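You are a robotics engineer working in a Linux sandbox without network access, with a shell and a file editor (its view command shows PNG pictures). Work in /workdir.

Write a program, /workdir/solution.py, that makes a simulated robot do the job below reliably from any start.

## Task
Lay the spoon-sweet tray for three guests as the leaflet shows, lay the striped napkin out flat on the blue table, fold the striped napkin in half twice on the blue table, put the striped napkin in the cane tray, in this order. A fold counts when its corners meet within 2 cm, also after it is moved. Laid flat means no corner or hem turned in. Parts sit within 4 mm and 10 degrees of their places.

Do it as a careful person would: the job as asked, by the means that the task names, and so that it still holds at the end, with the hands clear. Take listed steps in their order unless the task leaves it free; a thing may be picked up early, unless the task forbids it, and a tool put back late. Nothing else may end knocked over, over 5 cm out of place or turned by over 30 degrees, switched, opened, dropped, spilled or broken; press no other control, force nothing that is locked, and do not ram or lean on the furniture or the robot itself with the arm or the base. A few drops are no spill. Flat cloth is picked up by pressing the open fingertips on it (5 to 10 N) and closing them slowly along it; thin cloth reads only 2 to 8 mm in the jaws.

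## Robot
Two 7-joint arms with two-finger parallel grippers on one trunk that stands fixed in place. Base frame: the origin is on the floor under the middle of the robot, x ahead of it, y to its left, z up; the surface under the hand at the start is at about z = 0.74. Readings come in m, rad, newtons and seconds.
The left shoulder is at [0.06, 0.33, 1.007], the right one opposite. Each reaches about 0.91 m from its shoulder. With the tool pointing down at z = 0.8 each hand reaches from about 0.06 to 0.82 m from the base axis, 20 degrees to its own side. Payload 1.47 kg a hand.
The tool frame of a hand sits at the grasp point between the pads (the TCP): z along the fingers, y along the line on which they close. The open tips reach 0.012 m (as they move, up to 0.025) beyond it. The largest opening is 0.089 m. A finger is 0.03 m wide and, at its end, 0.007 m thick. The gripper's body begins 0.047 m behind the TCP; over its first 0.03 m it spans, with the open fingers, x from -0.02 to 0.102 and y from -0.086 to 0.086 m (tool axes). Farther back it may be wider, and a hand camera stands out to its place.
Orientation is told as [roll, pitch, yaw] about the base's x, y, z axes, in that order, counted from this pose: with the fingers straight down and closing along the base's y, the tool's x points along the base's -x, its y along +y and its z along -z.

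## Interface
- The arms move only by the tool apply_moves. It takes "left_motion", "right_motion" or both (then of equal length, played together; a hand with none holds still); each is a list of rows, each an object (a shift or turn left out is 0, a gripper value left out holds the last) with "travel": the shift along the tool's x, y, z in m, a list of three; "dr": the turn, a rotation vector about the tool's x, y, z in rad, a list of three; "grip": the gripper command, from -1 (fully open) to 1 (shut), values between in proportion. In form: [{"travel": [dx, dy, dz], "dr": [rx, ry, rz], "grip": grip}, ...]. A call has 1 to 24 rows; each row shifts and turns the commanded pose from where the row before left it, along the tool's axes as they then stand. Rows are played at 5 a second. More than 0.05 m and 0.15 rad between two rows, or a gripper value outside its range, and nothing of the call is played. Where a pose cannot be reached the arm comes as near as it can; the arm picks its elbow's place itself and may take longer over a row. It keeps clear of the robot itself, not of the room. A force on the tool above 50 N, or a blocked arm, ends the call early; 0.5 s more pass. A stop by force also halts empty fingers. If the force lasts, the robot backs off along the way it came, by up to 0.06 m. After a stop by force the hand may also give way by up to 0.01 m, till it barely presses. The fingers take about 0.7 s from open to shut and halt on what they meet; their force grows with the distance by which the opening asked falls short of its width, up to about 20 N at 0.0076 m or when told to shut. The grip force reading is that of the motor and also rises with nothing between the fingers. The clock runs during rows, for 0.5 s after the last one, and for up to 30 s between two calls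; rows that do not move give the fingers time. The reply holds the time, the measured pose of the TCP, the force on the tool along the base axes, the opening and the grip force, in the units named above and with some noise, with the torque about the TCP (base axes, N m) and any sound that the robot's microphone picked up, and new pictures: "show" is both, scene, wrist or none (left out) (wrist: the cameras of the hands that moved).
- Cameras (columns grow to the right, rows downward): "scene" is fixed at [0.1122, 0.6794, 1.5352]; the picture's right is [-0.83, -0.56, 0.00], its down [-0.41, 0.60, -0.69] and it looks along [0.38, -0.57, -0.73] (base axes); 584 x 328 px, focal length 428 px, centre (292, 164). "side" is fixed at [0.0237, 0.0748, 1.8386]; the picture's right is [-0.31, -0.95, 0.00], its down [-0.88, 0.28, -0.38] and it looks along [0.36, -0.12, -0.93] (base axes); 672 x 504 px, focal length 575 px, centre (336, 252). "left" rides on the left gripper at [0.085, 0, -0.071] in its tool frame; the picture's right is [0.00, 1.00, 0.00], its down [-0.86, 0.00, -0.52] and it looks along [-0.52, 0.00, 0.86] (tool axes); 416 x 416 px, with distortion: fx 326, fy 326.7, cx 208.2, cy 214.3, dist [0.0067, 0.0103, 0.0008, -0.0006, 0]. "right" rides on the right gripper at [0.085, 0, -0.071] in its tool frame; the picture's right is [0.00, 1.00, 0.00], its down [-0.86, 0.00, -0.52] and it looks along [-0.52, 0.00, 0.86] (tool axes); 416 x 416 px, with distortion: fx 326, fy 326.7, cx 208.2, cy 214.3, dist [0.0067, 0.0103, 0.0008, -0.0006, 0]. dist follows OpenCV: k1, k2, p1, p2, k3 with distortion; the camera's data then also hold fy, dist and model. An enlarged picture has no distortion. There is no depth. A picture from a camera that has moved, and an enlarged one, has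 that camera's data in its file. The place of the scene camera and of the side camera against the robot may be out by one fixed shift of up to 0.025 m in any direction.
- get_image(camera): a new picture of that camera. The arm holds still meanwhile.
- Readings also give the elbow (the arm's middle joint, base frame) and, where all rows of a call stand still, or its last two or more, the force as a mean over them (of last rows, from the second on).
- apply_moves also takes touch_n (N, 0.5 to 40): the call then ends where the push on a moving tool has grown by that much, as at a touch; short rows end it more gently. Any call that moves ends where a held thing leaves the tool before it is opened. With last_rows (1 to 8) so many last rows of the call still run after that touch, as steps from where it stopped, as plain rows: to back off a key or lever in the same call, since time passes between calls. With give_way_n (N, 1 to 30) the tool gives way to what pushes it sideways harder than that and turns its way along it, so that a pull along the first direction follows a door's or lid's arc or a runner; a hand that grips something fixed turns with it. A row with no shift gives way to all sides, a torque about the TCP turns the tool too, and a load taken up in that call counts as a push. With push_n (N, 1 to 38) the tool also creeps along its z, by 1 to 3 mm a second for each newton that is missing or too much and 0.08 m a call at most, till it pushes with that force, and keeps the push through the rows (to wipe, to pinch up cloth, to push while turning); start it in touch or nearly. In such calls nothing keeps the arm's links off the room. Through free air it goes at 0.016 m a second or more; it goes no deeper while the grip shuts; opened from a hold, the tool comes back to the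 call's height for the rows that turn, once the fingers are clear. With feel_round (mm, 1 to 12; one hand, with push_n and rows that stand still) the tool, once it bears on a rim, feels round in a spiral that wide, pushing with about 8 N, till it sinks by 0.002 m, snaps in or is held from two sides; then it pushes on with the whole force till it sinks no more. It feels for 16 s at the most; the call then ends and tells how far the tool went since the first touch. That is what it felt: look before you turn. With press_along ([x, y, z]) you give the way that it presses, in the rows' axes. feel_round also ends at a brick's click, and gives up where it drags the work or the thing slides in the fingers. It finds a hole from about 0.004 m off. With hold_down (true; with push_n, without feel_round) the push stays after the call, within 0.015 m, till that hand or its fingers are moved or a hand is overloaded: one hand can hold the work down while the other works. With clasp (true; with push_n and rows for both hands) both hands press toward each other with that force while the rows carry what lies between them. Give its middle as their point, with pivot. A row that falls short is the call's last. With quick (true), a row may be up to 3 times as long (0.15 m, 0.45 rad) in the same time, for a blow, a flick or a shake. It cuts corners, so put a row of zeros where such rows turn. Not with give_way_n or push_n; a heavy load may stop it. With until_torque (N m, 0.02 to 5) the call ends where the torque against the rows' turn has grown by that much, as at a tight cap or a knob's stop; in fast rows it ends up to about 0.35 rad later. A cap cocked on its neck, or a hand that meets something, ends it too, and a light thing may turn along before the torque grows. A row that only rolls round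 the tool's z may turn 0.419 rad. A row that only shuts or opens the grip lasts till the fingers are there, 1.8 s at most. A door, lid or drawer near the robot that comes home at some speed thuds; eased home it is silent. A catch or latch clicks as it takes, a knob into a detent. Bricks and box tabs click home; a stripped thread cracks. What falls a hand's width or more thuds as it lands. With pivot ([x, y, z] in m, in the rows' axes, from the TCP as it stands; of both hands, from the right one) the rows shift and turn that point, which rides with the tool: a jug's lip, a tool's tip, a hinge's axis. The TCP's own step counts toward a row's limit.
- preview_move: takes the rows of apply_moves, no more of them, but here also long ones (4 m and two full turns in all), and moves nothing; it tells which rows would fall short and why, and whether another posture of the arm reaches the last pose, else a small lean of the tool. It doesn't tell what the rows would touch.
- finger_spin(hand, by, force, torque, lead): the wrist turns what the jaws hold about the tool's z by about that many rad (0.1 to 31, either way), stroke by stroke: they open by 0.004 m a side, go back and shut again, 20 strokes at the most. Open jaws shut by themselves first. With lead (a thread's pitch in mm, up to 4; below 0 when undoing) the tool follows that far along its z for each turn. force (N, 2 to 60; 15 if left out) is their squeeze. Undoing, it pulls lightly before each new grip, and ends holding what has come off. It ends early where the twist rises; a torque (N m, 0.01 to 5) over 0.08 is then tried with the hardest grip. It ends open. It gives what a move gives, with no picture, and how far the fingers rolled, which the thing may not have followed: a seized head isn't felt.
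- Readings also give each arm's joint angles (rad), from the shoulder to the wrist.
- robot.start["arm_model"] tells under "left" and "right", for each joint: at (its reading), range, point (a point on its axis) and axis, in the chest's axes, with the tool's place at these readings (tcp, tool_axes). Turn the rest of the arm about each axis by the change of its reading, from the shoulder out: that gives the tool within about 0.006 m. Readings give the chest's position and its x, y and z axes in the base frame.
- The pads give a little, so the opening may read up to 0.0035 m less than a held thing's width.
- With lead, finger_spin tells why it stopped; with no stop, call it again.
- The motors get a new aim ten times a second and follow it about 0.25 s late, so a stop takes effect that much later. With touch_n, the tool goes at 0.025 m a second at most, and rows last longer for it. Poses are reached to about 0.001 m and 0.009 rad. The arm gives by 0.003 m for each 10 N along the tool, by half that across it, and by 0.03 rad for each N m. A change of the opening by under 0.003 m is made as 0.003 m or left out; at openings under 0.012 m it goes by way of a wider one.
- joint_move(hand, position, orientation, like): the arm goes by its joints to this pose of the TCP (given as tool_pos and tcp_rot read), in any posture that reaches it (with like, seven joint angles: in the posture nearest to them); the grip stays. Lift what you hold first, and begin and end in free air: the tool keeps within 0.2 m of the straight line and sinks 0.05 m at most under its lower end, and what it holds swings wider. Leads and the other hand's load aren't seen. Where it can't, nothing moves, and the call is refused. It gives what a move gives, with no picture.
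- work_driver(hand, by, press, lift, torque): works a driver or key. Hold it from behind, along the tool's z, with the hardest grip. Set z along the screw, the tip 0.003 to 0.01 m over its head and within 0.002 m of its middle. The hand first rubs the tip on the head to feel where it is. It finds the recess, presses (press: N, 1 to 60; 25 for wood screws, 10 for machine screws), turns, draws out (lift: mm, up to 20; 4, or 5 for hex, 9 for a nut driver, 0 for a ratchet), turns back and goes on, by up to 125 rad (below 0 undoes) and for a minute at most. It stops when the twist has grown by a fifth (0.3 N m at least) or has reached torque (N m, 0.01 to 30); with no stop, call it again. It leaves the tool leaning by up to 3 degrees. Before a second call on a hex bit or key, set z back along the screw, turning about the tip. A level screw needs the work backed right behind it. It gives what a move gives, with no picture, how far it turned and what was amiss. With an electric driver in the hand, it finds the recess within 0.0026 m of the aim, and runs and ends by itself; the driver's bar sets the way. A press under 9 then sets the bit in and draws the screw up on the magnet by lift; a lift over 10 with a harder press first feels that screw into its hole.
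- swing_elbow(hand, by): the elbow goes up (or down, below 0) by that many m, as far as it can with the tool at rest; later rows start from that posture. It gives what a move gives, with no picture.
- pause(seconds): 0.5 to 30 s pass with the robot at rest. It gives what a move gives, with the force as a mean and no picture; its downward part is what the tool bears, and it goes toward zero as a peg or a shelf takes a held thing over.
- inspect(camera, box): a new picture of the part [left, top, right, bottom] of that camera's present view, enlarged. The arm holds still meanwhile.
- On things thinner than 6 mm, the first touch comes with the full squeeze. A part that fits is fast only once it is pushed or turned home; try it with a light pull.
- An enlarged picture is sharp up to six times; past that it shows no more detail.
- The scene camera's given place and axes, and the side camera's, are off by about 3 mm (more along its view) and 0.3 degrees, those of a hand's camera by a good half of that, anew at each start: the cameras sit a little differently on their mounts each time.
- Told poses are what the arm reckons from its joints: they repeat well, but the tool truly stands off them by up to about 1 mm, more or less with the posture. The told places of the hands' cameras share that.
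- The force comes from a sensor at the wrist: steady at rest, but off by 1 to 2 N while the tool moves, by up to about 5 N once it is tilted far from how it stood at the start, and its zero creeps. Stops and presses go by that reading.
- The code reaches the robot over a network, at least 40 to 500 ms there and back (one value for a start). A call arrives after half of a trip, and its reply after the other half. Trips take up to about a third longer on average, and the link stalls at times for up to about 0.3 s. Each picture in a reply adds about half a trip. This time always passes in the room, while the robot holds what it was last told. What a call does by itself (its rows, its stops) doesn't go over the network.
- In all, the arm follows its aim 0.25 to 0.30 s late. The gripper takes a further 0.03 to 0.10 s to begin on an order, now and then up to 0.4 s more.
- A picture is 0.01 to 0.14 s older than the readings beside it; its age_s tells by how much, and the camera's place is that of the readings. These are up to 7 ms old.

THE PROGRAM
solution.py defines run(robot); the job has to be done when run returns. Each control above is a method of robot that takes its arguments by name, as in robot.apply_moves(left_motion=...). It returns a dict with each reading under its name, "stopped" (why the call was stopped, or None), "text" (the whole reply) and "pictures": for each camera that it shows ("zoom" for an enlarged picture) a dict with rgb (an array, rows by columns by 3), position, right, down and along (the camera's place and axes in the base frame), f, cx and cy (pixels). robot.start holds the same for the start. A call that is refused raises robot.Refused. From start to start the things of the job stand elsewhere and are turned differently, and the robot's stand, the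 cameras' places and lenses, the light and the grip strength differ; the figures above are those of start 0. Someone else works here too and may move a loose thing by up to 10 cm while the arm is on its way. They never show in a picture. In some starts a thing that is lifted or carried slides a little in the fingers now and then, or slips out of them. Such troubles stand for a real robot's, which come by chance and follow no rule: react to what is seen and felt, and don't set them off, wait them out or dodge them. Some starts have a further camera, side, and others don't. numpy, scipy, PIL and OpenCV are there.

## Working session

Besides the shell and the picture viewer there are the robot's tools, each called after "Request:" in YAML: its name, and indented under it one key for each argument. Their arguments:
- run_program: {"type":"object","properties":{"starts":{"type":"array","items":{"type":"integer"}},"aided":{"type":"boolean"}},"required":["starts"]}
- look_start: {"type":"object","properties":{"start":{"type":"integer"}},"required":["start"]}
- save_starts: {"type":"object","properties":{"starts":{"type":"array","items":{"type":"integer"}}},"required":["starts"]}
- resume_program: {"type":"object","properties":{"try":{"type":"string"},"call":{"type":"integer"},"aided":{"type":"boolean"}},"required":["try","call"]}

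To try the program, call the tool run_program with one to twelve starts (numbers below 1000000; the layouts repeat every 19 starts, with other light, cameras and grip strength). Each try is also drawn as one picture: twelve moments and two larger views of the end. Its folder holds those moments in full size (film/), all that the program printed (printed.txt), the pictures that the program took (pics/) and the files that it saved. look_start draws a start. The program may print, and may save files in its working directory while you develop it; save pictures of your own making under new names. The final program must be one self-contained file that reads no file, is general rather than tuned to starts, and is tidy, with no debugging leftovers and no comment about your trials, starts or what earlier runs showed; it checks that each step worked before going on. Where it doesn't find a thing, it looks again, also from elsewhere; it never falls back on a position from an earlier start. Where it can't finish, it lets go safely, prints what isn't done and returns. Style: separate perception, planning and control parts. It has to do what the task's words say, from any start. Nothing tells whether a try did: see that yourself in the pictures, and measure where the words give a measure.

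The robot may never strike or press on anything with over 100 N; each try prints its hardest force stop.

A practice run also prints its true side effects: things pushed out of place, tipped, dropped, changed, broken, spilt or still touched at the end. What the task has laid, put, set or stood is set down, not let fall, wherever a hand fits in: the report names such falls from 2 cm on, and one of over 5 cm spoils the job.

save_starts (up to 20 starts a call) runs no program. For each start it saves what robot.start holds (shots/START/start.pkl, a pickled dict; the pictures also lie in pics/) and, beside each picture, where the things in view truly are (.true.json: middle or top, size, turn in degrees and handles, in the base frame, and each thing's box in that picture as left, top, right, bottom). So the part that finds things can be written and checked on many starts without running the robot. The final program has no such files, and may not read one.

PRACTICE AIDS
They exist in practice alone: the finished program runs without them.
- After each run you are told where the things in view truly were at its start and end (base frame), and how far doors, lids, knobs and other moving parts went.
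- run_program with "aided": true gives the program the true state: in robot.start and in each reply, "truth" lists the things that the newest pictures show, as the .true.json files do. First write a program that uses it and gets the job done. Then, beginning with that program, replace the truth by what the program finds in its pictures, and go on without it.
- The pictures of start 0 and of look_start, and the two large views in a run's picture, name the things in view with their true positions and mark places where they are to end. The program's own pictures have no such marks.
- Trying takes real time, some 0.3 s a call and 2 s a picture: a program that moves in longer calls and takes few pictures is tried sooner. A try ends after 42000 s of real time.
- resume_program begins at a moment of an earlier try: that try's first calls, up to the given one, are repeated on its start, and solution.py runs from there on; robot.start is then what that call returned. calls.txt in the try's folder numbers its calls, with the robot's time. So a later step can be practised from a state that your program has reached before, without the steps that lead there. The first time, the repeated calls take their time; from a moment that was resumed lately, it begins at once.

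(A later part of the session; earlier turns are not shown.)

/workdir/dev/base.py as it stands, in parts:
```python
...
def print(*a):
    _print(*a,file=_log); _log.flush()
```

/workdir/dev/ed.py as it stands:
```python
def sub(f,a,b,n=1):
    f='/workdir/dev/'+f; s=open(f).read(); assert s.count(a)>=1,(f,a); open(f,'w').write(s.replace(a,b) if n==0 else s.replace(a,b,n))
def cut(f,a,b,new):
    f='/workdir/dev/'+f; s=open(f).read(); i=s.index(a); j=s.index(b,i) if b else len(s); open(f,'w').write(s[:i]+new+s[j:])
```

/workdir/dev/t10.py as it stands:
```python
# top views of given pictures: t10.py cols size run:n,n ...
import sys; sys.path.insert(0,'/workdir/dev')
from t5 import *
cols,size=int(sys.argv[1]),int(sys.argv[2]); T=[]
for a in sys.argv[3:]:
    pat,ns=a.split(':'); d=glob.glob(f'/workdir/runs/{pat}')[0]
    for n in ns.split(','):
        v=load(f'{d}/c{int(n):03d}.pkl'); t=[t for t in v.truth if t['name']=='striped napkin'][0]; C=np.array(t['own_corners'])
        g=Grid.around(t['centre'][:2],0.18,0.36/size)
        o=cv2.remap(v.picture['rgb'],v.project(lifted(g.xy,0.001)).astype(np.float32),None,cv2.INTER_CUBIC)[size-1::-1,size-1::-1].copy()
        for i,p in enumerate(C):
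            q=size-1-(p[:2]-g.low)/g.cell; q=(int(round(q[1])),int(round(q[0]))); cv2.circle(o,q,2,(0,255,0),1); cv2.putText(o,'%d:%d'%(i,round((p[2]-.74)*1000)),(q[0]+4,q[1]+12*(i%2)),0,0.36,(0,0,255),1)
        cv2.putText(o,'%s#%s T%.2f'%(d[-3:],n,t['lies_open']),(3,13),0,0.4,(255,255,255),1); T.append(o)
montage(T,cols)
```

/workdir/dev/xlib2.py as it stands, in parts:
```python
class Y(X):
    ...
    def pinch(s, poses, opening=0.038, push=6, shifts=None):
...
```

Request:
run_program:
  starts: [172,173,174,175,176,177,178,179,180,181,182,183]
  aided: true

```text
start 172: the program ran to its end; ended at 1803 s after 725 calls; force stops 0; side effects: ss napkin on the floor; picture: runs/032_start172/film.png
truly, at the start (base frame, m): serving tray middle [0.639, 0.168, 0.761], turned -98.0 degrees; guest glass middle [0.553, 0.379, 0.778], turned 1.0 degrees; sweet dish middle [0.465, 0.143, 0.756], turned -66.0 degrees; sweet fork middle [0.371, 0.148, 0.8], turned -94.0 degrees; guest glass middle [0.655, 0.409, 0.778], turned 173.0 degrees; sweet dish middle [0.732, 0.514, 0.756], turned -83.0 degrees; sweet fork middle [0.369, 0.124, 0.8], turned -94.0 degrees; guest glass middle [0.408, 0.442, 0.778], turned 123.0 degrees; sweet dish middle [0.44, 0.342, 0.756], turned 71.0 degrees; sweet fork middle [0.373, 0.099, 0.8], turned -94.0 degrees; fig sweet jar middle [0.42, -0.049, 0.774], turned -66.0 degrees; striped napkin middle [0.553, -0.135, 0.755], its own corners [[0.462, -0.07, 0.741], [0.481, -0.1, 0.741], [0.651, -0.175, 0.741], [0.624, -0.059, 0.741]], 31% lying open; blue table top [0.705, 0.05, 0.74], turned 90.0 degrees; cane tray top [0.606, -0.383, 0.745], turned 85.0 degrees; fork block middle [0.372, 0.123, 0.757],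 turned -94.0 degrees; cane tray middle [0.606, -0.383, 0.751], turned -95.0 degrees
truly, at the end (base frame, m): serving tray middle [0.65, 0.166, 0.761], turned -95.0 degrees; guest glass middle [0.684, 0.139, 0.786], turned -54.0 degrees; sweet dish middle [0.615, 0.145, 0.764], turned -84.0 degrees; sweet fork middle [0.609, 0.073, 0.808], turned 86.0 degrees; guest glass middle [0.691, 0.204, 0.786], turned 99.0 degrees; sweet dish middle [0.625, 0.272, 0.764], turned -52.0 degrees; sweet fork middle [0.609, 0.05, 0.808], turned -94.0 degrees; guest glass middle [0.695, 0.268, 0.786], turned 161.0 degrees; sweet dish middle [0.621, 0.208, 0.764], turned 18.0 degrees; sweet fork middle [0.613, 0.095, 0.808], turned -95.0 degrees; fig sweet jar middle [0.677, 0.064, 0.782], turned -41.0 degrees; striped napkin middle [0.335, -0.13, 0.011], its own corners [[0.376, -0.189, 0.001], [0.367, -0.106, 0.022], [0.191, -0.161, 0.006], [0.319, -0.003, 0.001]], 39% lying open; blue table top [0.705, 0.05, 0.74], turned 90.0 degrees; cane tray top [0.606, -0.384, 0.745], turned 85.0 degrees

start 173: the program ran to its end; ended at 1790 s after 652 calls; force stops 0; side effects: none; picture: runs/032_start173/film.png
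truly, at the start (base frame, m): serving tray middle [0.552, 0.145, 0.761], turned -79.0 degrees; guest glass middle [0.343, 0.307, 0.778], turned -174.0 degrees; sweet dish middle [0.425, 0.537, 0.756], turned 131.0 degrees; sweet fork middle [0.377, 0.152, 0.8], turned -87.0 degrees; guest glass middle [0.507, 0.425, 0.778], turned -89.0 degrees; sweet dish middle [0.394, -0.044, 0.756], turned 73.0 degrees; sweet fork middle [0.378, 0.128, 0.8], turned -87.0 degrees; guest glass middle [0.56, 0.351, 0.778], turned -61.0 degrees; sweet dish middle [0.36, 0.407, 0.756], turned 65.0 degrees; sweet fork middle [0.385, 0.105, 0.8], turned -87.0 degrees; fig sweet jar middle [0.669, 0.389, 0.774], turned -111.0 degrees; striped napkin middle [0.59, -0.136, 0.754], its own corners [[0.525, -0.038, 0.741], [0.532, -0.092, 0.741], [0.675, -0.21, 0.741], [0.687, -0.086, 0.742]], 31% lying open; blue table top [0.655, 0.05, 0.74], turned 90.0 degrees; cane tray top [0.504, -0.424, 0.745], turned 107.0 degrees; fork block middle [0.381, 0.128, 0.757], turned -87.0 degrees
truly, at the end (base frame, m): serving tray middle [0.552, 0.145, 0.761], turned -79.0 degrees; guest glass middle [0.58, 0.19, 0.786], turned 139.0 degrees; sweet dish middle [0.499, 0.242, 0.764], turned 62.0 degrees; sweet fork middle [0.53, 0.065, 0.808], turned 101.0 degrees; guest glass middle [0.568, 0.254, 0.786], turned -153.0 degrees; sweet dish middle [0.524, 0.113, 0.764], turned 83.0 degrees; sweet fork middle [0.543, 0.019, 0.808], turned -79.0 degrees; guest glass middle [0.592, 0.126, 0.786], turned -100.0 degrees; sweet dish middle [0.512, 0.178, 0.764], turned 9.0 degrees; sweet fork middle [0.539, 0.042, 0.808], turned -79.0 degrees; fig sweet jar middle [0.606, 0.052, 0.782], turned -140.0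 degrees; striped napkin middle [0.373, -0.186, 0.75], its own corners [[0.429, -0.21, 0.746], [0.32, -0.06, 0.745], [0.355, -0.047, 0.744], [0.381, -0.209, 0.741]], 25% lying open; blue table top [0.655, 0.05, 0.74], turned 90.0 degrees; cane tray top [0.504, -0.425, 0.745], turned 107.0 degrees

start 174: the program ran to its end; ended at 1884 s after 852 calls; force stops 0; side effects: none; picture: runs/032_start174/film.png
truly, at the start (base frame, m): serving tray middle [0.547, 0.307, 0.761], turned 179.0 degrees; guest glass middle [0.61, 0.615, 0.778], turned 96.0 degrees; sweet dish middle [0.35, 0.436, 0.756], turned -75.0 degrees; sweet fork middle [0.354, 0.165, 0.8], turned -87.0 degrees; guest glass middle [0.472, 0.483, 0.778], turned -132.0 degrees; sweet dish middle [0.442, 0.066, 0.756], turned 164.0 degrees; sweet fork middle [0.355, 0.141, 0.8], turned -87.0 degrees; guest glass middle [0.466, 0.592, 0.778], turned 16.0 degrees; sweet dish middle [0.344, 0.267, 0.756], turned 86.0 degrees; sweet fork middle [0.362, 0.117, 0.8], turned -87.0 degrees; fig sweet jar middle [0.541, 0.13, 0.774], turned 20.0 degrees; striped napkin middle [0.555, -0.143, 0.757], its own corners [[0.453, -0.093, 0.741], [0.492, -0.126, 0.74], [0.652, -0.169, 0.741], [0.611, -0.056, 0.744]], 31% lying open; blue table top [0.655, 0.05, 0.74], turned 90.0 degrees; cane tray top [0.518, -0.403, 0.745], turned 58.0 degrees; fork block middle [0.358, 0.141, 0.757], turned -87.0 degrees; cane tray middle [0.518, -0.403, 0.751], turned -122.0 degrees
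truly, at the end (base frame, m): serving tray middle [0.547, 0.307, 0.761], turned 179.0 degrees; guest glass middle [0.651, 0.27, 0.786], turned 62.0 degrees; sweet dish middle [0.587, 0.342, 0.764], turned -56.0 degrees; sweet fork middle [0.411, 0.351, 0.786], turned 95.0 degrees; guest glass middle [0.521, 0.272, 0.786], turned -157.0 degrees; sweet dish middle [0.654, 0.341, 0.764], turned -122.0 degrees; sweet fork middle [0.473, 0.346, 0.808], turned -1.0 degrees; guest glass middle [0.586, 0.271, 0.786], turned -24.0 degrees; sweet dish middle [0.523, 0.343, 0.764], turned 141.0 degrees; sweet fork middle [0.448, 0.344, 0.808], turned -1.0 degrees; fig sweet jar middle [0.446, 0.274, 0.782], turned 35.0 degrees; striped napkin middle [0.523, -0.056, 0.747], its own corners [[0.701, -0.006, 0.741], [0.497, -0.05, 0.74], [0.362, -0.163, 0.749], [0.526, 0.009, 0.745]], 51% lying open; blue table top [0.655, 0.05, 0.74], turned 90.0 degrees; cane tray top [0.517, -0.402, 0.745], turned 58.0 degrees

start 175: the program ran to its end; ended at 1780 s after 769 calls; force stops 0; side effects: none; picture: runs/032_start175/film.png
truly, at the start (base frame, m): serving tray middle [0.659, 0.161, 0.761], turned -85.0 degrees; guest glass middle [0.589, 0.51, 0.778], turned -46.0 degrees; sweet dish middle [0.456, 0.215, 0.756], turned 45.0 degrees; sweet fork middle [0.368, 0.094, 0.8], turned -90.0 degrees; guest glass middle [0.738, 0.478, 0.778], turned 169.0 degrees; sweet dish middle [0.434, -0.114, 0.756], turned -166.0 degrees; sweet fork middle [0.368, 0.07, 0.8], turned -90.0 degrees; guest glass middle [0.579, 0.387, 0.778], turned 10.0 degrees; sweet dish middle [0.524, 0.105, 0.756], turned -177.0 degrees; sweet fork middle [0.374, 0.046,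 0.8], turned -90.0 degrees; fig sweet jar middle [0.443, 0.466, 0.774], turned 85.0 degrees; striped napkin middle [0.571, -0.184, 0.756], its own corners [[0.468, -0.134, 0.742], [0.498, -0.182, 0.741], [0.658, -0.188, 0.741], [0.639, -0.1, 0.741]], 30% lying open; blue table top [0.705, 0.0, 0.74], turned 90.0 degrees; cane tray top [0.579, -0.453, 0.745], turned 126.0 degrees; fork block middle [0.371, 0.07, 0.757], turned -90.0 degrees
truly, at the end (base frame, m): serving tray middle [0.659, 0.161, 0.761], turned -85.0 degrees; guest glass middle [0.684, 0.268, 0.786], turned -121.0 degrees; sweet dish middle [0.621, 0.196, 0.764], turned 15.0 degrees; sweet fork middle [0.632, 0.059, 0.808], turned 96.0 degrees; guest glass middle [0.692, 0.203, 0.786], turned 104.0 degrees; sweet dish middle [0.614, 0.261, 0.764], turned -161.0 degrees; sweet fork middle [0.637, 0.036, 0.808], turned -85.0 degrees; guest glass middle [0.696, 0.14, 0.786], turned -36.0 degrees; sweet dish middle [0.626, 0.131, 0.764], turned 163.0 degrees; sweet fork middle [0.634, 0.085, 0.808], turned -85.0 degrees; fig sweet jar middle [0.703, 0.064, 0.782], turned -21.0 degrees; striped napkin middle [0.526, -0.152, 0.742], its own corners [[0.647, -0.013, 0.749], [0.383, -0.019, 0.746], [0.399, -0.293, 0.741], [0.668, -0.286, 0.741]], 96% lying open; blue table top [0.705, 0.0, 0.74], turned 90.0 degrees; cane tray top [0.58, -0.454, 0.745], turned 127.0 degrees

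start 176: the program ran to its end; ended at 1671 s after 676 calls; force stops 0; side effects: none; picture: runs/032_start176/film.png
truly, at the start (base frame, m): serving tray middle [0.5, 0.161, 0.761], turned -88.0 degrees; guest glass middle [0.548, 0.362, 0.778], turned 13.0 degrees; sweet dish middle [0.247, 0.571, 0.756], turned -149.0 degrees; sweet fork middle [0.229, 0.097, 0.8], turned -84.0 degrees; guest glass middle [0.446, 0.391, 0.778], turned -71.0 degrees; sweet dish middle [0.266, 0.238, 0.756], turned 27.0 degrees; sweet fork middle [0.232, 0.073, 0.8], turned -84.0 degrees; guest glass middle [0.665, 0.523, 0.778], turned -148.0 degrees; sweet dish middle [0.356, 0.393, 0.756], turned -42.0 degrees; sweet fork middle [0.239, 0.05, 0.8], turned -84.0 degrees; fig sweet jar middle [0.368, 0.093, 0.774], turned 10.0 degrees; striped napkin middle [0.443, -0.072, 0.755], its own corners [[0.349, -0.006, 0.741], [0.369, -0.031, 0.741], [0.537, -0.113, 0.741], [0.535, -0.006, 0.741]], 31% lying open; blue table top [0.555, 0.05, 0.74], turned 90.0 degrees; cane tray top [0.367, -0.377, 0.745], turned 111.0 degrees; fork block middle [0.234, 0.073, 0.757], turned -84.0 degrees; cane tray middle [0.367, -0.377, 0.751], turned -69.0 degrees
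truly, at the end (base frame, m): serving tray middle [0.5, 0.161, 0.761], turned -88.0 degrees; guest glass middle [0.537, 0.138, 0.786], turned -34.0 degrees; sweet dish middle [0.463, 0.267, 0.764], turned 113.0 degrees; sweet fork middle [0.467, 0.085, 0.808], turned -88.0 degrees; guest glass middle [0.535, 0.204, 0.786], turned -139.0 degrees; sweet dish middle [0.467, 0.135, 0.764], turned 9.0 degrees; sweet fork middle [0.469, 0.038, 0.808], turned -89.0 degrees; guest glass middle [0.533, 0.268, 0.786], turned 134.0 degrees; sweet dish middle [0.465, 0.202, 0.764], turned -99.0 degrees; sweet fork middle [0.467, 0.062, 0.808], turned -89.0 degrees; fig sweet jar middle [0.54, 0.063, 0.782], turned 21.0 degrees; striped napkin middle [0.433, -0.213, 0.746], its own corners [[0.589, -0.315, 0.741], [0.499, -0.056, 0.741], [0.264, -0.16, 0.75], [0.337, -0.288, 0.741]], 67% lying open; blue table top [0.555, 0.05, 0.74], turned 90.0 degrees; cane tray top [0.364, -0.38, 0.745], turned 111.0 degrees; cane tray middle [0.364, -0.38, 0.751], turned -69.0 degrees

start 177: the program ran to its end; ended at 1925 s after 876 calls; force stops 1, the hardest at 53 N; side effects: ss napkin on the floor; picture: runs/032_start177/film.png
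truly, at the start (base frame, m): serving tray middle [0.587, 0.133, 0.761], turned 97.0 degrees; guest glass middle [0.51, 0.386, 0.778], turned 24.0 degrees; sweet dish middle [0.587, 0.474, 0.756], turned -128.0 degrees; sweet fork middle [0.392, 0.166, 0.8], turned -74.0 degrees; guest glass middle [0.688, 0.409, 0.778], turned 110.0 degrees; sweet dish middle [0.481, 0.522, 0.756], turned 177.0 degrees; sweet fork middle [0.398, 0.143, 0.8], turned -74.0 degrees; guest glass middle [0.674, 0.534, 0.778], turned 107.0 degrees; sweet dish middle [0.405, 0.371, 0.756], turned 119.0 degrees; sweet fork middle [0.41, 0.121, 0.8], turned -74.0 degrees; fig sweet jar middle [0.358, -0.063, 0.774], turned -71.0 degrees; striped napkin middle [0.524, -0.186, 0.754], its own corners [[0.444, -0.099, 0.741], [0.47, -0.148, 0.741], [0.616, -0.259, 0.741], [0.63, -0.158, 0.741]], 31% lying open; blue table top [0.705, 0.0, 0.74], turned 90.0 degrees; cane tray top [0.61, -0.466, 0.745], turned 111.0 degrees; fork block middle [0.401, 0.143, 0.757], turned -74.0 degrees
truly, at the end (base frame, m): serving tray middle [0.587, 0.133, 0.761], turned 97.0 degrees; guest glass middle [0.549, 0.153, 0.786], turned -18.0 degrees; sweet dish middle [0.626, 0.099, 0.764], turned 175.0 degrees; sweet fork middle [0.607, 0.26, 0.808], turned 98.0 degrees; guest glass middle [0.557, 0.09, 0.786], turned 53.0 degrees; sweet dish middle [0.633, 0.035, 0.764], turned 109.0 degrees; sweet fork middle [0.613, 0.213, 0.808], turned -82.0 degrees; guest glass middle [0.564, 0.025, 0.786], turned 34.0 degrees; sweet dish middle [0.618, 0.164, 0.764], turned 71.0 degrees; sweet fork middle [0.61, 0.236, 0.808], turned -83.0 degrees; fig sweet jar middle [0.539, 0.228, 0.782], turned -28.0 degrees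; striped napkin middle [0.143, 0.328, 0.01], its own corners [[0.167, 0.397, 0.027], [0.251, 0.241, 0.001], [0.19, 0.264, 0.026], [0.146, 0.312, 0.006]], 35% lying open; blue table top [0.705, 0.0, 0.74], turned 90.0 degrees; cane tray top [0.611, -0.467, 0.745], turned 111.0 degrees

start 178: the program ran to its end; ended at 2027 s after 885 calls; force stops 0; side effects: none; picture: runs/032_start178/film.png
truly, at the start (base frame, m): serving tray middle [0.59, 0.126, 0.761], turned -176.0 degrees; guest glass middle [0.709, 0.383, 0.778], turned 109.0 degrees; sweet dish middle [0.377, 0.187, 0.756], turned -134.0 degrees; sweet fork middle [0.383, 0.074, 0.8], turned -92.0 degrees; guest glass middle [0.629, 0.423, 0.778], turned 74.0 degrees; sweet dish middle [0.421, 0.288, 0.756], turned -155.0 degrees; sweet fork middle [0.382, 0.05, 0.8], turned -92.0 degrees; guest glass middle [0.513, 0.367, 0.778], turned 163.0 degrees; sweet dish middle [0.415, 0.507, 0.756], turned -98.0 degrees; sweet fork middle [0.387, 0.026, 0.8], turned -92.0 degrees; fig sweet jar middle [0.395, -0.078, 0.774], turned 93.0 degrees; striped napkin middle [0.574, -0.196, 0.755], its own corners [[0.484, -0.122, 0.743], [0.498, -0.165, 0.741], [0.663, -0.242, 0.741], [0.672, -0.146, 0.741]], 31% lying open; blue table top [0.705, 0.0, 0.74], turned 90.0 degrees; cane tray top [0.516, -0.434, 0.745], turned 68.0 degrees; fork block middle [0.385, 0.05, 0.757], turned -92.0 degrees; cane tray middle [0.516, -0.434, 0.751], turned -112.0 degrees
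truly, at the end (base frame, m): serving tray middle [0.59, 0.126, 0.761], turned -176.0 degrees; guest glass middle [0.632, 0.093, 0.786], turned 85.0 degrees; sweet dish middle [0.563, 0.158, 0.764], turned -145.0 degrees; sweet fork middle [0.385, 0.145, 0.744], turned 169.0 degrees; guest glass middle [0.697, 0.098, 0.786], turned 44.0 degrees; sweet dish middle [0.627, 0.164, 0.764], turned 174.0 degrees; sweet fork middle [0.38, 0.051, 0.8], turned -91.0 degrees; guest glass middle [0.566, 0.089, 0.786], turned 131.0 degrees; sweet dish middle [0.692, 0.168, 0.764], turned -159.0 degrees; sweet fork middle [0.463, 0.157, 0.808], turned 4.0 degrees; fig sweet jar middle [0.494, 0.082, 0.782], turned 112.0 degrees; striped napkin middle [0.557, -0.162, 0.743], its own corners [[0.659, -0.287, 0.742], [0.659, -0.028, 0.747], [0.405, -0.041, 0.741], [0.449, -0.292, 0.741]], 80% lying open; blue table top [0.705, 0.0, 0.74], turned 90.0 degrees; cane tray top [0.516, -0.436, 0.745], turned 68.0 degrees

start 179: the program ran to its end; ended at 2116 s after 823 calls; force stops 0; side effects: none; picture: runs/032_start179/film.png
truly, at the start (base frame, m): serving tray middle [0.651, 0.208, 0.761], turned 82.0 degrees; guest glass middle [0.498, 0.275, 0.778], turned -64.0 degrees; sweet dish middle [0.382, 0.398, 0.756], turned -40.0 degrees; sweet fork middle [0.391, 0.26, 0.8], turned -105.0 degrees; guest glass middle [0.53, 0.426, 0.778], turned 120.0 degrees; sweet dish middle [0.522, 0.55, 0.756], turned -107.0 degrees; sweet fork middle [0.385, 0.236, 0.8], turned -105.0 degrees; guest glass middle [0.624, 0.441, 0.778], turned -11.0 degrees; sweet dish middle [0.485, 0.098, 0.756], turned -71.0 degrees; sweet fork middle [0.384, 0.212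, 0.8], turned -105.0 degrees; fig sweet jar middle [0.729, 0.46, 0.774], turned -23.0 degrees; striped napkin middle [0.569, -0.094, 0.754], its own corners [[0.496, 0.003, 0.741], [0.505, -0.051, 0.741], [0.653, -0.157, 0.741], [0.675, -0.054, 0.741]], 32% lying open; blue table top [0.705, 0.1, 0.74], turned 90.0 degrees; cane tray top [0.46, -0.329, 0.745], turned 80.0 degrees; fork block middle [0.388, 0.236, 0.757], turned -105.0 degrees; cane tray middle [0.46, -0.329, 0.751], turned -100.0 degrees
truly, at the end (base frame, m): serving tray middle [0.651, 0.208, 0.761], turned 82.0 degrees; guest glass middle [0.617, 0.238, 0.786], turned -107.0 degrees; sweet dish middle [0.679, 0.163, 0.764], turned -108.0 degrees; sweet fork middle [0.7, 0.301, 0.808], turned -98.0 degrees; guest glass middle [0.6, 0.109, 0.786], turned 42.0 degrees; sweet dish middle [0.669, 0.1, 0.764], turned 167.0 degrees; sweet fork middle [0.702, 0.325, 0.808], turned 82.0 degrees; guest glass middle [0.609, 0.172, 0.786], turned -88.0 degrees; sweet dish middle [0.687, 0.227, 0.764], turned -100.0 degrees; sweet fork middle [0.696, 0.277, 0.808], turned 82.0 degrees; fig sweet jar middle [0.629, 0.312, 0.782], turned -36.0 degrees; striped napkin middle [0.532, -0.09, 0.749], its own corners [[0.47, -0.018, 0.751], [0.485, -0.125, 0.741], [0.563, -0.248, 0.741], [0.48, -0.071, 0.741]], 34% lying open; blue table top [0.705, 0.1, 0.74], turned 90.0 degrees; cane tray top [0.46, -0.328, 0.745], turned 81.0 degrees

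start 180: the program ran to its end; ended at 1930 s after 741 calls; force stops 1, the hardest at 61 N; side effects: ss napkin is still touched; picture: runs/032_start180/film.png
truly, at the start (base frame, m): serving tray middle [0.475, 0.11, 0.761], turned 83.0 degrees; guest glass middle [0.462, 0.503, 0.778], turned -168.0 degrees; sweet dish middle [0.505, 0.406, 0.756], turned -30.0 degrees; sweet fork middle [0.335, 0.031, 0.8], turned -97.0 degrees; guest glass middle [0.293, 0.155, 0.778], turned 68.0 degrees; sweet dish middle [0.29, 0.471, 0.756], turned 27.0 degrees; sweet fork middle [0.333, 0.007, 0.8], turned -97.0 degrees; guest glass middle [0.613, 0.295, 0.778], turned -95.0 degrees; sweet dish middle [0.257, 0.045, 0.756], turned -92.0 degrees; sweet fork middle [0.335, -0.017, 0.8], turned -97.0 degrees; fig sweet jar middle [0.344, 0.361, 0.774], turned -122.0 degrees; striped napkin middle [0.466, -0.163, 0.755], its own corners [[0.364, -0.108, 0.741], [0.402, -0.15, 0.741], [0.569, -0.194, 0.741], [0.53, -0.083, 0.741]], 31% lying open; blue table top [0.555, 0.0, 0.74], turned 90.0 degrees; cane tray top [0.455, -0.472, 0.745], turned 126.0 degrees; fork block middle [0.335, 0.007, 0.757], turned -97.0 degrees; cane tray middle [0.455, -0.472, 0.751], turned -54.0 degrees
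truly, at the end (base frame, m): serving tray middle [0.475, 0.11, 0.761], turned 83.0 degrees; guest glass middle [0.475, 0.458, 0.776], turned -155.0 degrees; sweet dish middle [0.507, 0.403, 0.756], turned -30.0 degrees; sweet fork middle [0.335, 0.031, 0.8], turned -97.0 degrees; guest glass middle [0.443, 0.139, 0.786], turned 52.0 degrees; sweet dish middle [0.29, 0.471, 0.756], turned 27.0 degrees; sweet fork middle [0.333, 0.007, 0.8], turned -97.0 degrees; guest glass middle [0.436, 0.075, 0.786], turned -161.0 degrees; sweet dish middle [0.257, 0.045, 0.756], turned -92.0 degrees; sweet fork middle [0.335, -0.017, 0.8], turned -97.0 degrees; fig sweet jar middle [0.452, 0.213, 0.782], turned -144.0 degrees; striped napkin middle [0.261, -0.258, 0.748], its own corners [[0.324, -0.089, 0.741], [0.16, -0.232, 0.747], [0.253, -0.437, 0.748], [0.243, -0.244, 0.742]], 54% lying open; blue table top [0.555, 0.0, 0.74], turned 90.0 degrees; cane tray top [0.454, -0.471, 0.745], turned 125.0 degrees; cane tray middle [0.454, -0.471, 0.751], turned -55.0 degrees

start 181: the program ran to its end; ended at 1699 s after 870 calls; force stops 0; side effects: none; picture: runs/032_start181/film.png
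truly, at the start (base frame, m): serving tray middle [0.49, 0.172, 0.761], turned 93.0 degrees; guest glass middle [0.345, 0.267, 0.778], turned -20.0 degrees; sweet dish middle [0.253, 0.487, 0.756], turned -87.0 degrees; sweet fork middle [0.326, 0.16, 0.8], turned -77.0 degrees; guest glass middle [0.366, 0.458, 0.778], turned -129.0 degrees; sweet dish middle [0.245, 0.258, 0.756], turned 72.0 degrees; sweet fork middle [0.332, 0.136, 0.8], turned -77.0 degrees; guest glass middle [0.669, 0.42, 0.778], turned 86.0 degrees; sweet dish middle [0.242, -0.049, 0.756], turned 64.0 degrees; sweet fork middle [0.342, 0.114, 0.8], turned -77.0 degrees; fig sweet jar middle [0.339, -0.063, 0.774], turned 80.0 degrees; striped napkin middle [0.462, -0.177, 0.755], its own corners [[0.355, -0.131, 0.741], [0.386, -0.174, 0.741], [0.557, -0.199, 0.741], [0.511, -0.081, 0.741]], 32% lying open; blue table top [0.555, 0.0, 0.74], turned 90.0 degrees; cane tray top [0.312, -0.42, 0.745], turned 85.0 degrees; fork block middle [0.334, 0.137, 0.757], turned -77.0 degrees; cane tray middle [0.312, -0.42, 0.751], turned -95.0 degrees
truly, at the end (base frame, m): serving tray middle [0.49, 0.172, 0.761], turned 93.0 degrees; guest glass middle [0.452, 0.195, 0.786], turned -46.0 degrees; sweet dish middle [0.53, 0.071, 0.769], turned -175.0 degrees; sweet fork middle [0.522, 0.298, 0.808], turned 93.0 degrees; guest glass middle [0.46, 0.066, 0.786], turned 157.0 degrees; sweet dish middle [0.524, 0.2, 0.764], turned 140.0 degrees; sweet fork middle [0.523, 0.249, 0.808], turned -87.0 degrees; guest glass middle [0.457, 0.131, 0.786], turned 19.0 degrees; sweet dish middle [0.528, 0.134, 0.764], turned 82.0 degrees; sweet fork middle [0.522, 0.273, 0.808], turned -86.0 degrees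; fig sweet jar middle [0.45, 0.269, 0.782], turned 128.0 degrees; striped napkin middle [0.477, -0.244, 0.744], its own corners [[0.303, -0.158, 0.741], [0.561, -0.08, 0.741], [0.65, -0.336, 0.741], [0.392, -0.329, 0.757]], 87% lying open; blue table top [0.555, 0.0, 0.74], turned 90.0 degrees; cane tray top [0.312, -0.421, 0.745], turned 85.0 degrees; cane tray middle [0.312, -0.421, 0.751], turned -95.0 degrees

start 182: the program ran to its end; ended at 1917 s after 718 calls; force stops 0; side effects: none; picture: runs/032_start182/film.png
truly, at the start (base frame, m): serving tray middle [0.482, 0.072, 0.761], turned 94.0 degrees; guest glass middle [0.336, 0.218, 0.778], turned 171.0 degrees; sweet dish middle [0.223, 0.32, 0.756], turned 101.0 degrees; sweet fork middle [0.287, -0.017, 0.8], turned -121.0 degrees; guest glass middle [0.441, 0.291, 0.778], turned -178.0 degrees; sweet dish middle [0.2, 0.152, 0.756], turned 153.0 degrees; sweet fork middle [0.275, -0.037, 0.8], turned -121.0 degrees; guest glass middle [0.612, 0.31, 0.778], turned 138.0 degrees; sweet dish middle [0.249, -0.154, 0.756], turned 73.0 degrees; sweet fork middle [0.267, -0.061, 0.8], turned -121.0 degrees; fig sweet jar middle [0.335, 0.07, 0.774], turned -103.0 degrees; striped napkin middle [0.431, -0.24, 0.755], its own corners [[0.339, -0.176, 0.741], [0.362, -0.22, 0.741], [0.525, -0.277, 0.741], [0.466, -0.127, 0.741]], 35% lying open; blue table top [0.555, -0.1, 0.74], turned 90.0 degrees; cane tray top [0.342, -0.549, 0.745], turned 101.0 degrees; leaflet middle [0.734, 0.01, 0.873], turned -100.0 degrees; fork block middle [0.277, -0.039, 0.757], turned -121.0 degrees
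truly, at the end (base frame, m): serving tray middle [0.482, 0.072, 0.761], turned 94.0 degrees; guest glass middle [0.445, 0.094, 0.786], turned 150.0 degrees; sweet dish middle [0.223, 0.32, 0.756], turned 101.0 degrees; sweet fork middle [0.287, -0.017, 0.8], turned -121.0 degrees; guest glass middle [0.448, 0.029, 0.786], turned 131.0 degrees; sweet dish middle [0.514, 0.099, 0.764], turned 139.0 degrees; sweet fork middle [0.275, -0.037, 0.8], turned -121.0 degrees; guest glass middle [0.454, -0.036, 0.786], turned 86.0 degrees; sweet dish middle [0.519, 0.037, 0.764], turned 89.0 degrees; sweet fork middle [0.267, -0.061, 0.8], turned -121.0 degrees; fig sweet jar middle [0.44, 0.17, 0.782], turned -78.0 degrees; striped napkin middle [0.416, -0.283, 0.743], its own corners [[0.474, -0.105, 0.741], [0.26, -0.236, 0.741], [0.35, -0.449, 0.741], [0.584, -0.335, 0.757]], 91% lying open; blue table top [0.555, -0.1, 0.74], turned 90.0 degrees; cane tray top [0.341, -0.549, 0.745], turned 101.0 degrees; cane tray middle [0.341, -0.549, 0.751], turned -79.0 degrees

start 183: the program ran to its end; ended at 1683 s after 683 calls; force stops 0; side effects: none; picture: runs/032_start183/film.png
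truly, at the start (base frame, m): serving tray middle [0.576, 0.188, 0.761], turned -91.0 degrees; guest glass middle [0.485, 0.5, 0.778], turned 63.0 degrees; sweet dish middle [0.655, 0.618, 0.756], turned 164.0 degrees; sweet fork middle [0.331, 0.151, 0.8], turned -97.0 degrees; guest glass middle [0.347, 0.513, 0.778], turned -124.0 degrees; sweet dish middle [0.445, 0.378, 0.756], turned -93.0 degrees; sweet fork middle [0.328, 0.127, 0.8], turned -97.0 degrees; guest glass middle [0.449, 0.246, 0.778], turned 61.0 degrees; sweet dish middle [0.355, 0.366, 0.756], turned 163.0 degrees; sweet fork middle [0.33, 0.103, 0.8], turned -97.0 degrees; fig sweet jar middle [0.441, 0.144, 0.774], turned -108.0 degrees; striped napkin middle [0.508, -0.041, 0.756], its own corners [[0.399, 0.0, 0.741], [0.44, -0.036, 0.741], [0.592, -0.049, 0.741], [0.527, 0.047, 0.769]], 33% lying open; blue table top [0.655, 0.1, 0.74], turned 90.0 degrees; cane tray top [0.416, -0.315, 0.745], turned 100.0 degrees; fork block middle [0.331, 0.127, 0.757], turned -97.0 degrees; cane tray middle [0.416, -0.315, 0.751], turned -80.0 degrees
truly, at the end (base frame, m): serving tray middle [0.575, 0.19, 0.761], turned -92.0 degrees; guest glass middle [0.613, 0.229, 0.786], turned -21.0 degrees; sweet dish middle [0.546, 0.295, 0.764], turned 85.0 degrees; sweet fork middle [0.537, 0.092, 0.808], turned 88.0 degrees; guest glass middle [0.616, 0.294, 0.786], turned 144.0 degrees; sweet dish middle [0.542, 0.165, 0.764], turned -154.0 degrees; sweet fork middle [0.531, 0.072, 0.808], turned -93.0 degrees; guest glass middle [0.611, 0.165, 0.786], turned 25.0 degrees; sweet dish middle [0.544, 0.23, 0.764], turned 106.0 degrees; sweet fork middle [0.536, 0.117, 0.808], turned -93.0 degrees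; fig sweet jar middle [0.608, 0.088, 0.782], turned -105.0 degrees; striped napkin middle [0.476, -0.135, 0.745], its own corners [[0.325, -0.018, 0.741], [0.587, -0.005, 0.745], [0.608, -0.277, 0.741], [0.369, -0.224, 0.742]], 73% lying open; cane tray top [0.416, -0.313, 0.745], turned 100.0 degrees
```

```bash
cd /workdir
cat > dev/cl.py <<'E'
# compact cloth log: cl.py 'run*'
import sys,glob,re
for d in sorted(glob.glob('/workdir/runs/'+sys.argv[1]),key=lambda s:int(s.split('start')[-1])):
    out=[]; on=False; opt={}
    for l in open(d+'/log.txt'):
        w=l.split()
        if l.startswith('TRAY DONE'): on=True
        if l.startswith('TROUBLE'): out.append('!'+l[8:50].strip())
        if not on: continue
        if l.startswith('OPT'): opt=dict(x.split('=') for x in w[1:])
        if l.startswith('SNAP view'):
            s=float(w[4]); m=re.search(r'box \[ ?(\d+) +(\d+)\] d (-?\d+)(?: T ([\d.]+) \[(.*?)\])?',l); D=sorted(map(int,m[5].split(','))) if m[5] else [0]*6
            x='d'+m[3] if s>0.85 else 'e%d[%s,%s]d%s'%(D[1],m[1],m[2],m[3]) if D[1]<50 and D[2]>220 else 'E%d[%s,%s]d%s'%(D[5],m[1],m[2],m[3]) if D[5]<90 else ''
            out.append('| #%s %d%s'%(w[2],round(s*100),x))
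        elif l.startswith('SMOOTH'): out.append('SM(%s/%s)'%(opt.get('brake'),opt.get('draw')))
        elif l.startswith('TUG'): out.append('HI' if re.search(r'h0\.3',l) else 'tug')
        elif l.startswith('FOLD'): out.append('FOLD(%s/%s)'%(opt.get('glide','')[2:],opt.get('run','')[2:]))
        elif l.startswith('STOW'): out.append('STOW')
        elif l.startswith('PINCH'):
            m=re.search(r'opening=([\d.]+), push=(\d+), cover=([\d.]+), inset=([\d.]+), turn=([\d.]+)',l)
            k={('0.038','6'):'',('0.038','3'):'L',('0.038','4'):'A',('0.05','10'):'F',('0.044','3'):'I',('0.044','7'):'',('0.06','8'):''}.get((m[1],m[2]),'%s/%s:'%(m[1][3:],m[2]))
            out.append(k+'/'.join(x[1:] for x in w[1:3] if x[0] in 'lr'))
        elif l.startswith('SETBACK'): out.append('x'+w[-2][:4]+w[-1][:4])
        elif l.startswith('ALL'): out.append('DONE')
        elif l.startswith('TRACE'): out.append('t:'+w[1])
        elif l.startswith('Traceback'): out.append('CRASH')
    print(d.split('start')[-1],' '.join(out)); print()
E
python3 dev/cl.py '032*'
```

```text
172 | #301 33 tug 2.8 | #315 36 L2.4/6.4 | #338 60 2.0/2.0 | #356 102d8 SM(1.5/18) | #373 97d16 SM(4/12) | #390 98d13 SM(1.5/12) | #404 103d4 FOLD(09/02) 2.0/2.0 | #422 53e10[143,283]d4 FOLD(09/02) 5/20:3.2/3.6 | #439 30E32[146,165]d10 HI F2.0 | #451 41 3.6/2.0 | #473 47 2.0/2.4 | #494 51 I2.4/2.0 | #511 56 L2.0/2.0 | #528 99d11 SM(1.5/18) | #543 102d8 FOLD(05/02) 3.2/2.0 | #559 54e39[150,280]d6 F9.7/9.2 | #576 52 A2.0/4.3 | #596 56 A2.0/9.7 | #616 75 2.0/2.0 | #635 102d18 SM(4/18) | #652 89d44 SM(4/18) | #667 96d28 SM(1.5/12) | #684 98d27 SM(4/12) | #703 33 tug F9.9 !the napkin is not laid flat and folded

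173 | #249 34 tug 2.5 | #260 35 A3.1/2.5 | #281 73 3.1/2.0 | #301 91d53 2.5/2.0 | #322 104d4 FOLD(05/045) 2.0/2.0 | #337 53e10[140,285]d3 L2.0/2.0 | #354 104d4 FOLD(05/02) 2.0/2.0 | #369 53e9[142,286]d4 L2.0/2.0 | #386 104d3 FOLD(05/02) 2.0/2.0 | #401 53e15[141,283]d6 HI A2.0 | #413 42 2.0/1.7 | #431 100d41 SM(2.5/12) | #446 69 1.7/2.0 | #464 96d22 SM(2.5/18) | #479 95d19 SM(2.5/18) | #494 90d24 SM(1.5/18) | #508 97d14 SM(1.5/12) | #525 98d17 SM(2.5/18) | #542 88d30 2.0/2.0 | #559 98d16 SM(1.5/12) | #574 101d7 FOLD(09/02) 2.0/2.0 | #590 53e7[143,278]d4 FOLD(05/02) 5/20:3.1/2.8 | #607 29E43[141,166]d11 HI F2.0 | #620 30 L3.1/3.6 !the napkin is not laid flat and folded

174 | #425 33 tug 3.1 | #439 46 1.9/4.1 | #460 86d48 1.9/1.9 | #479 103d9 SM(2.5/12) | #494 100d11 SM(1.5/12) | #509 100d8 SM(2.5/18) | #523 98d10 SM(2.5/12) | #538 99d12 SM(2.5/12) | #553 98d12 1.9/1.9 | #570 103d4 FOLD(09/045) 1.9/1.9 | #585 54e8[142,282]d3 FOLD(05/02) 5/20:2.9/3.1 | #599 26E31[142,145]d6 STOW 7.7 DONE F10.8 | #632 40 F2.9/1.9 | #649 50 2.9/2.4 | #672 94d52 1.9/1.9 | #693 102d7 FOLD(05/045) 1.9/1.9 | #707 53e6[141,282]d2 FOLD(09/045) 5/20:2.9/3.1 | #722 29E36[145,169]d9 HI F4.3 | #735 26 L1.9/3.1 | #754 33 1.9/4.1 | #777 35 A7.9/1.9 | #794 63 0.0/8.4 xmissit | #810 59 I1.9/1.9 | #827 61 HI A2.4 !the napkin is not laid flat and folded

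175 | #350 32 tug 2.8 | #364 35 I2.0/2.0 | #383 62 3.2/4.0 | #403 102d10 SM(2.5/12) | #420 96d16 SM(1.5/12) | #435 97d14 SM(2.5/12) | #450 96d17 SM(4/12) | #465 85 2.0/2.4 | #485 101d16 SM(1.5/18) | #500 95d20 SM(4/12) | #517 86d40 2.0/2.0 | #537 84 F2.4/2.0 | #555 94d55 2.0/2.0 | #573 100d15 SM(2.5/18) | #590 92d30 SM(2.5/18) | #605 89d43 2.4/2.4 | #626 97d22 SM(4/18) | #641 97d23 SM(2.5/12) | #656 94d20 SM(2.5/18) | #673 96d16 2.4/2.0 | #693 103d6 FOLD(05/02) 2.0/2.0 | #708 53e16[140,289]d14 L11.2/2.0 | #726 98d27 SM(2.5/12) | #741 97d16 SM(1.5/12) !the napkin is not laid flat and folded

176 | #284 34 tug 2.6 | #295 44 1.9/1.9 | #312 80 2.6/1.9 | #333 103d5 FOLD(09/02) 1.9/1.9 | #351 53e8[142,286]d5 I2.9/1.9 | #368 52 A9.9/2.9 | #385 84 1.9/1.9 | #402 102d8 SM(2.5/18) | #417 100d14 SM(4/18) | #434 97d23 SM(4/12) | #449 82 L2.9/1.9 | #469 98d14 SM(1.5/18) | #484 102d6 FOLD(05/02) 1.9/1.9 | #499 53e6[146,275]d4 FOLD(05/02) 5/20:3.2/9.0 | #513 28E45[154,158]d9 HI F1.9 | #526 25E75[153,153]d25 HI 0.0 xmissit | #536 25E78[149,156]d23 HI A0.0 xmissit | #546 25E80[150,155]d23 HI 1.3 | #561 25E80[148,150]d26 HI I1.9 | #573 46 1.9/1.6 | #591 50 L0.0/0.0 xmissit | #612 53 F3.2/9.9 | #629 50 I0.6/1.9 | #646 77 2.6/1.9 !the napkin is not laid flat and folded

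177 | #348 33 tug 2.6 | #359 36 tug F5.1 | #371 32 L2.6/9.0 | #388 34 F2.9/2.6 | #410 41 1.9/2.6 | #428 71 2.6/3.8 | #448 100d16 SM(2.5/12) | #463 88d29 SM(4/18) | #478 79 1.9/1.9 | #496 92d29 SM(1.5/18) | #511 88d35 1.6/1.9 | #530 97d14 SM(1.5/12) | #547 98d17 SM(4/18) | #564 90d25 SM(2.5/18) | #579 88d36 SM(1.5/12) !the napkin is not to be seen in full

178 !a fork is not in the rack: the jaws missed | #471 32 tug 1.9 | #483 36 tug L4.8 | #497 36 A2.6/1.9 | #515 72 1.9/1.9 | #532 88d58 2.6/1.9 | #549 85 1.9/2.9 | #569 94d33 SM(1.5/12) | #586 32 F0.0/2.9 xmissit | #601 33 F1.6/3.2 | #620 29 HI 3.5 | #632 32 F9.3/3.2 | #652 38 2.9/9.9 | #671 57 1.9/1.9 | #689 88d41 1.9/1.9 | #706 91d40 SM(1.5/18) | #723 93d30 0.0/1.9 xmissit | #742 94d29 1.9/1.9 | #759 101d17 SM(4/12) | #774 93d27 SM(2.5/18) | #789 72 F1.9/1.9 | #806 86d39 1.9/1.9 | #824 101d16 SM(4/18) | #839 90d37 1.9/1.9 | #858 95d34 SM(2.5/18) !the napkin is not laid flat and folded

179 | #379 34 tug 2.4 | #391 46 1.9/7.3 | #412 93d48 2.4/1.9 | #432 104d11 SM(4/18) | #447 98d14 SM(2.5/18) | #464 96d16 SM(4/12) | #481 98d10 SM(1.5/12) | #498 103d4 FOLD(05/045) 1.9/1.9 | #512 53e5[142,279]d2 FOLD(09/045) 5/28:77.5/75.9 t:lost | #530 39 tug F7.6 | #541 50e7[148,275]d18 3.2/4.3 | #563 52e4[139,282]d4 A3.5/6.5 | #580 50 I4.1/4.9 | #601 34e6[95,284]d55 L4.9/0.0 xmissit | #618 34e6[96,283]d53 HI 1.9 | #630 26 L5.9/1.9 | #651 47 3.2/2.4 | #671 53 L1.9/2.7 | #691 63 1.9/2.4 | #712 101d7 FOLD(05/02) 1.9/1.9 | #727 52e3[141,277]d6 FOLD(05/02) 5/20:3.2/1.9 | #741 27E15[143,144]d5 STOW 4.9 F10.5 xcanetray | #773 45 F4.1/2.4 | #793 42 F2.4/3.2 !the napkin is not laid flat and folded

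180 !a glass is not in its pocket: it is not wh | #337 33 tug 2.8 | #351 37 I1.9/1.5 | #371 49 4.3/2.5 | #394 53 I1.9/1.9 | #413 50 HI A1.9 | #425 40 F2.8/3.7 t:short t:short t:short | #447 29 HI F1.5 | #460 31 HI F1.5 | #474 31 F5.3/1.5 | #493 34 HI A8.7 | #505 43 tug 2.8 | #519 45 tug A1.5 | #530 43 HI F3.1 | #543 44 HI F2.5 | #555 44 HI F2.5 | #568 43 HI A2.8 | #584 49 HI L2.8 | #597 35 F11.2/2.8 t:lost | #621 32 HI F3.7 | #637 27 I1.5/8.1 | #654 38 4.7/6.8 | #675 41 I9.3/7.7 | #694 73 1.9/4.0 | #714 91d35 SM(1.5/18) !the napkin is not laid flat and folded

181 | #487 34 tug 2.0 | #498 37 tug F7.6 | #509 32 HI I2.0 | #521 31 I2.0/3.2 | #541 35 L2.3/3.2 | #558 47 2.0/2.0 | #576 64 2.0/2.3 | #595 99d14 SM(2.5/12) | #610 94d21 SM(4/12) | #627 92d23 SM(1.5/18) | #643 100d9 SM(4/12) | #658 95d16 SM(2.5/12) | #672 97d14 2.0/2.0 t:short t:short | #690 102d12 SM(2.5/12) | #705 94d16 SM(4/18) | #722 95d23 SM(4/18) | #737 91d26 SM(4/18) | #751 95d18 SM(1.5/12) | #768 99d12 2.0/2.0 | #787 102d10 SM(2.5/18) | #802 94d24 SM(1.5/12) | #818 96d19 SM(2.5/18) | #833 88d36 SM(4/12) | #848 98d10 SM(4/18) !the napkin is not laid flat and folded

182 !a dish is not in its pocket: the fingers m | #260 37 tug 2.3 | #272 46 2.0/8.9 | #290 84 2.0/3.6 | #312 91d40 2.3/2.6 | #332 90d43 SM(4/18) | #352 56 tug F1.7 | #363 59 HI L2.0 | #378 51 HI A2.6 | #390 40 2.0/7.3 | #410 59 2.3/3.6 | #429 56 L6.3/4.3 | #451 57 L2.0/3.3 | #470 50 A2.3/3.6 | #492 56 2.3/2.0 | #510 82 3.6/2.0 | #529 83 L2.6/2.3 | #549 81 HI I1.7 | #561 43 3.6/2.3 | #582 56 2.3/2.6 | #602 86d57 2.3/6.9 t:short t:short t:short t:short t:short | #626 85 3.3/4.0 | #648 90d56 2.3/2.3 t:short | #669 94d32 SM(2.5/12) | #686 87d39 2.6/2.3 !the napkin is not laid flat and folded

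183 | #291 34 tug 2.3 | #303 44 2.0/2.0 | #320 88d49 2.0/2.0 | #337 104d7 FOLD(05/045) 2.0/2.0 | #353 53e20[142,281]d3 FOLD(09/045) 5/20:2.3/10.1 | #367 32E79[157,182]d8 tug I3.2 | #381 39 2.9/4.0 | #405 40 A2.9/2.0 | #423 58 2.0/2.0 | #440 97d21 SM(1.5/12) | #457 100d9 SM(2.5/18) | #474 97d18 SM(4/12) | #491 93d19 SM(2.5/12) | #506 95d23 SM(2.5/12) | #518 96d16 3.2/2.0 | #538 102d5 FOLD(05/02) 2.0/2.0 | #552 52e5[142,280]d5 FOLD(09/02) 44/20:2.0/2.0 | #567 28E22[144,153]d6 HI F2.9 | #580 28E76[152,159]d21 HI A2.0 | #592 36 2.9/2.3 | #612 67 2.0/2.0 | #629 99d21 SM(1.5/12) | #644 93d24 SM(1.5/12) | #661 95d21 SM(2.5/12) !the napkin is not laid flat and folded
```

```bash
cd /workdir; export OMP_NUM_THREADS=1; python3 dev/t10.py 5 300 '032_start172:356,373,390,404,635' '032_start172:652,667,684' '032_start175:403,420' '032_start175:435,450' '032_start174:479,494,509' '032_start179:432,447,464,481,498'; grep -A16 "^SNAP view 403" runs/032_start175/log.txt | cut -c1-260
```

```text
SNAP view 403 share 1.02 box [274 285] d 10 T 0.97 [266, 264, 268, 268, 385, 369] z [11  5  1  1]
OPT brake=2.5 draw=12 glide=0.05 run=0.045
SMOOTH Flaw(xy=array([ 0.345 , -0.0318]), outward=array([-0.6215,  0.7834]), depth=np.float64(0.009899494936611665)) (Stroke(hand='left', start=P(0.3573 -0.0473 h0.0250 y0.67 l0.00,0.00), shift=array([-0.0134,  0.0127])), Stroke(hand='right', start=P(0.5780 -0
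  #404 t772/1176 travel<come_over<smooth R P(0.5776 -0.2558 h0.1286 y5.52 l-0.00,0.00) F[-0.3,0.1,0.0] w0.0000 g17
  #405 t778/1181 travel<come_over<smooth L P(0.3374 0.0776 h0.1740 y1.32 l0.00,0.00) F[0.3,0.0,0.6] w0.0000 g16
  #406 t780/1182 travel<come_over<smooth L P(0.3570 -0.0475 h0.1299 y0.67 l0.00,0.00) F[0.3,0.1,0.1] w0.0000 g16
  #407 pic right look<come_over<smooth [[0.352,-0.309,0.751],[0.618,-0.295,0.745],[0.618,-0.031,0.741],[0.35,-0.041,0.741]] 0.97
  #408 t782/1184 come_over<smooth<flatten L P(0.3575 -0.0465 h0.0412 y0.67 l0.00,0.00) F[0.0,0.0,-0.2] w0.0000 g15 R P(0.5778 -0.2567 h0.0420 y5.53 l-0.00,0.00) F[-0.2,0.2,0.1] w0.0000 g17
  #409 t784/1187 touch_down<stroke<smooth L P(0.3580 -0.0469 h0.0254 y0.67 l0.00,0.00) F[0.3,-0.2,1.0] w0.0000 g16 touch
  #410 t786/1193 stroke<smooth<flatten L P(0.3478 -0.0376 h0.0252 y0.67 l0.01,-0.01) F[2.4,-1.4,10.0] w0.0000 g15
  #411 t786/1195 smooth<flatten<fold_and_stow L P(0.3456 -0.0352 h0.0254 y0.67 l0.00,-0.00) F[1.2,-0.3,3.7] w0.0000 g15
  #412 t788/1198 touch_down<stroke<smooth L P(0.3445 -0.0347 h0.0257 y0.67 l0.00,0.00) F[0.4,0.2,1.0] w0.0000 g15 touch
  #413 t789/1203 stroke<smooth<flatten L P(0.3442 -0.0340 h0.0256 y0.67 l0.00,0.00) F[-0.1,0.1,2.9] w0.0000 g15
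  #414 t791/1208 touch_down<stroke<smooth R P(0.5785 -0.2563 h0.0256 y5.53 l-0.00,0.00) F[-0.1,0.0,0.5] w0.0000 g17 touch
  #415 t793/1218 stroke<smooth<flatten R P(0.6037 -0.2751 h0.0255 y5.54 l0.01,0.00) F[-3.4,3.0,11.4] w0.0000 g18
  #416 t795/1220 rise<smooth<flatten L P(0.3434 -0.0340 h0.0941 y0.67 l0.00,0.00) F[0.4,0.2,-0.5] w0.0000 g16 R P(0.6015 -0.2784 h0.0869 y5.53 l-0.00,0.00) F[-0.2,0.1,-0.2] w0.0000 g17
  #417 t800/1224 travel<park<take_turn L P(0.2743 0.5003 h0.3106 y3.46 l-0.00,0.00) F[0.3,-0.5,0.0] w0.0000 g15
```

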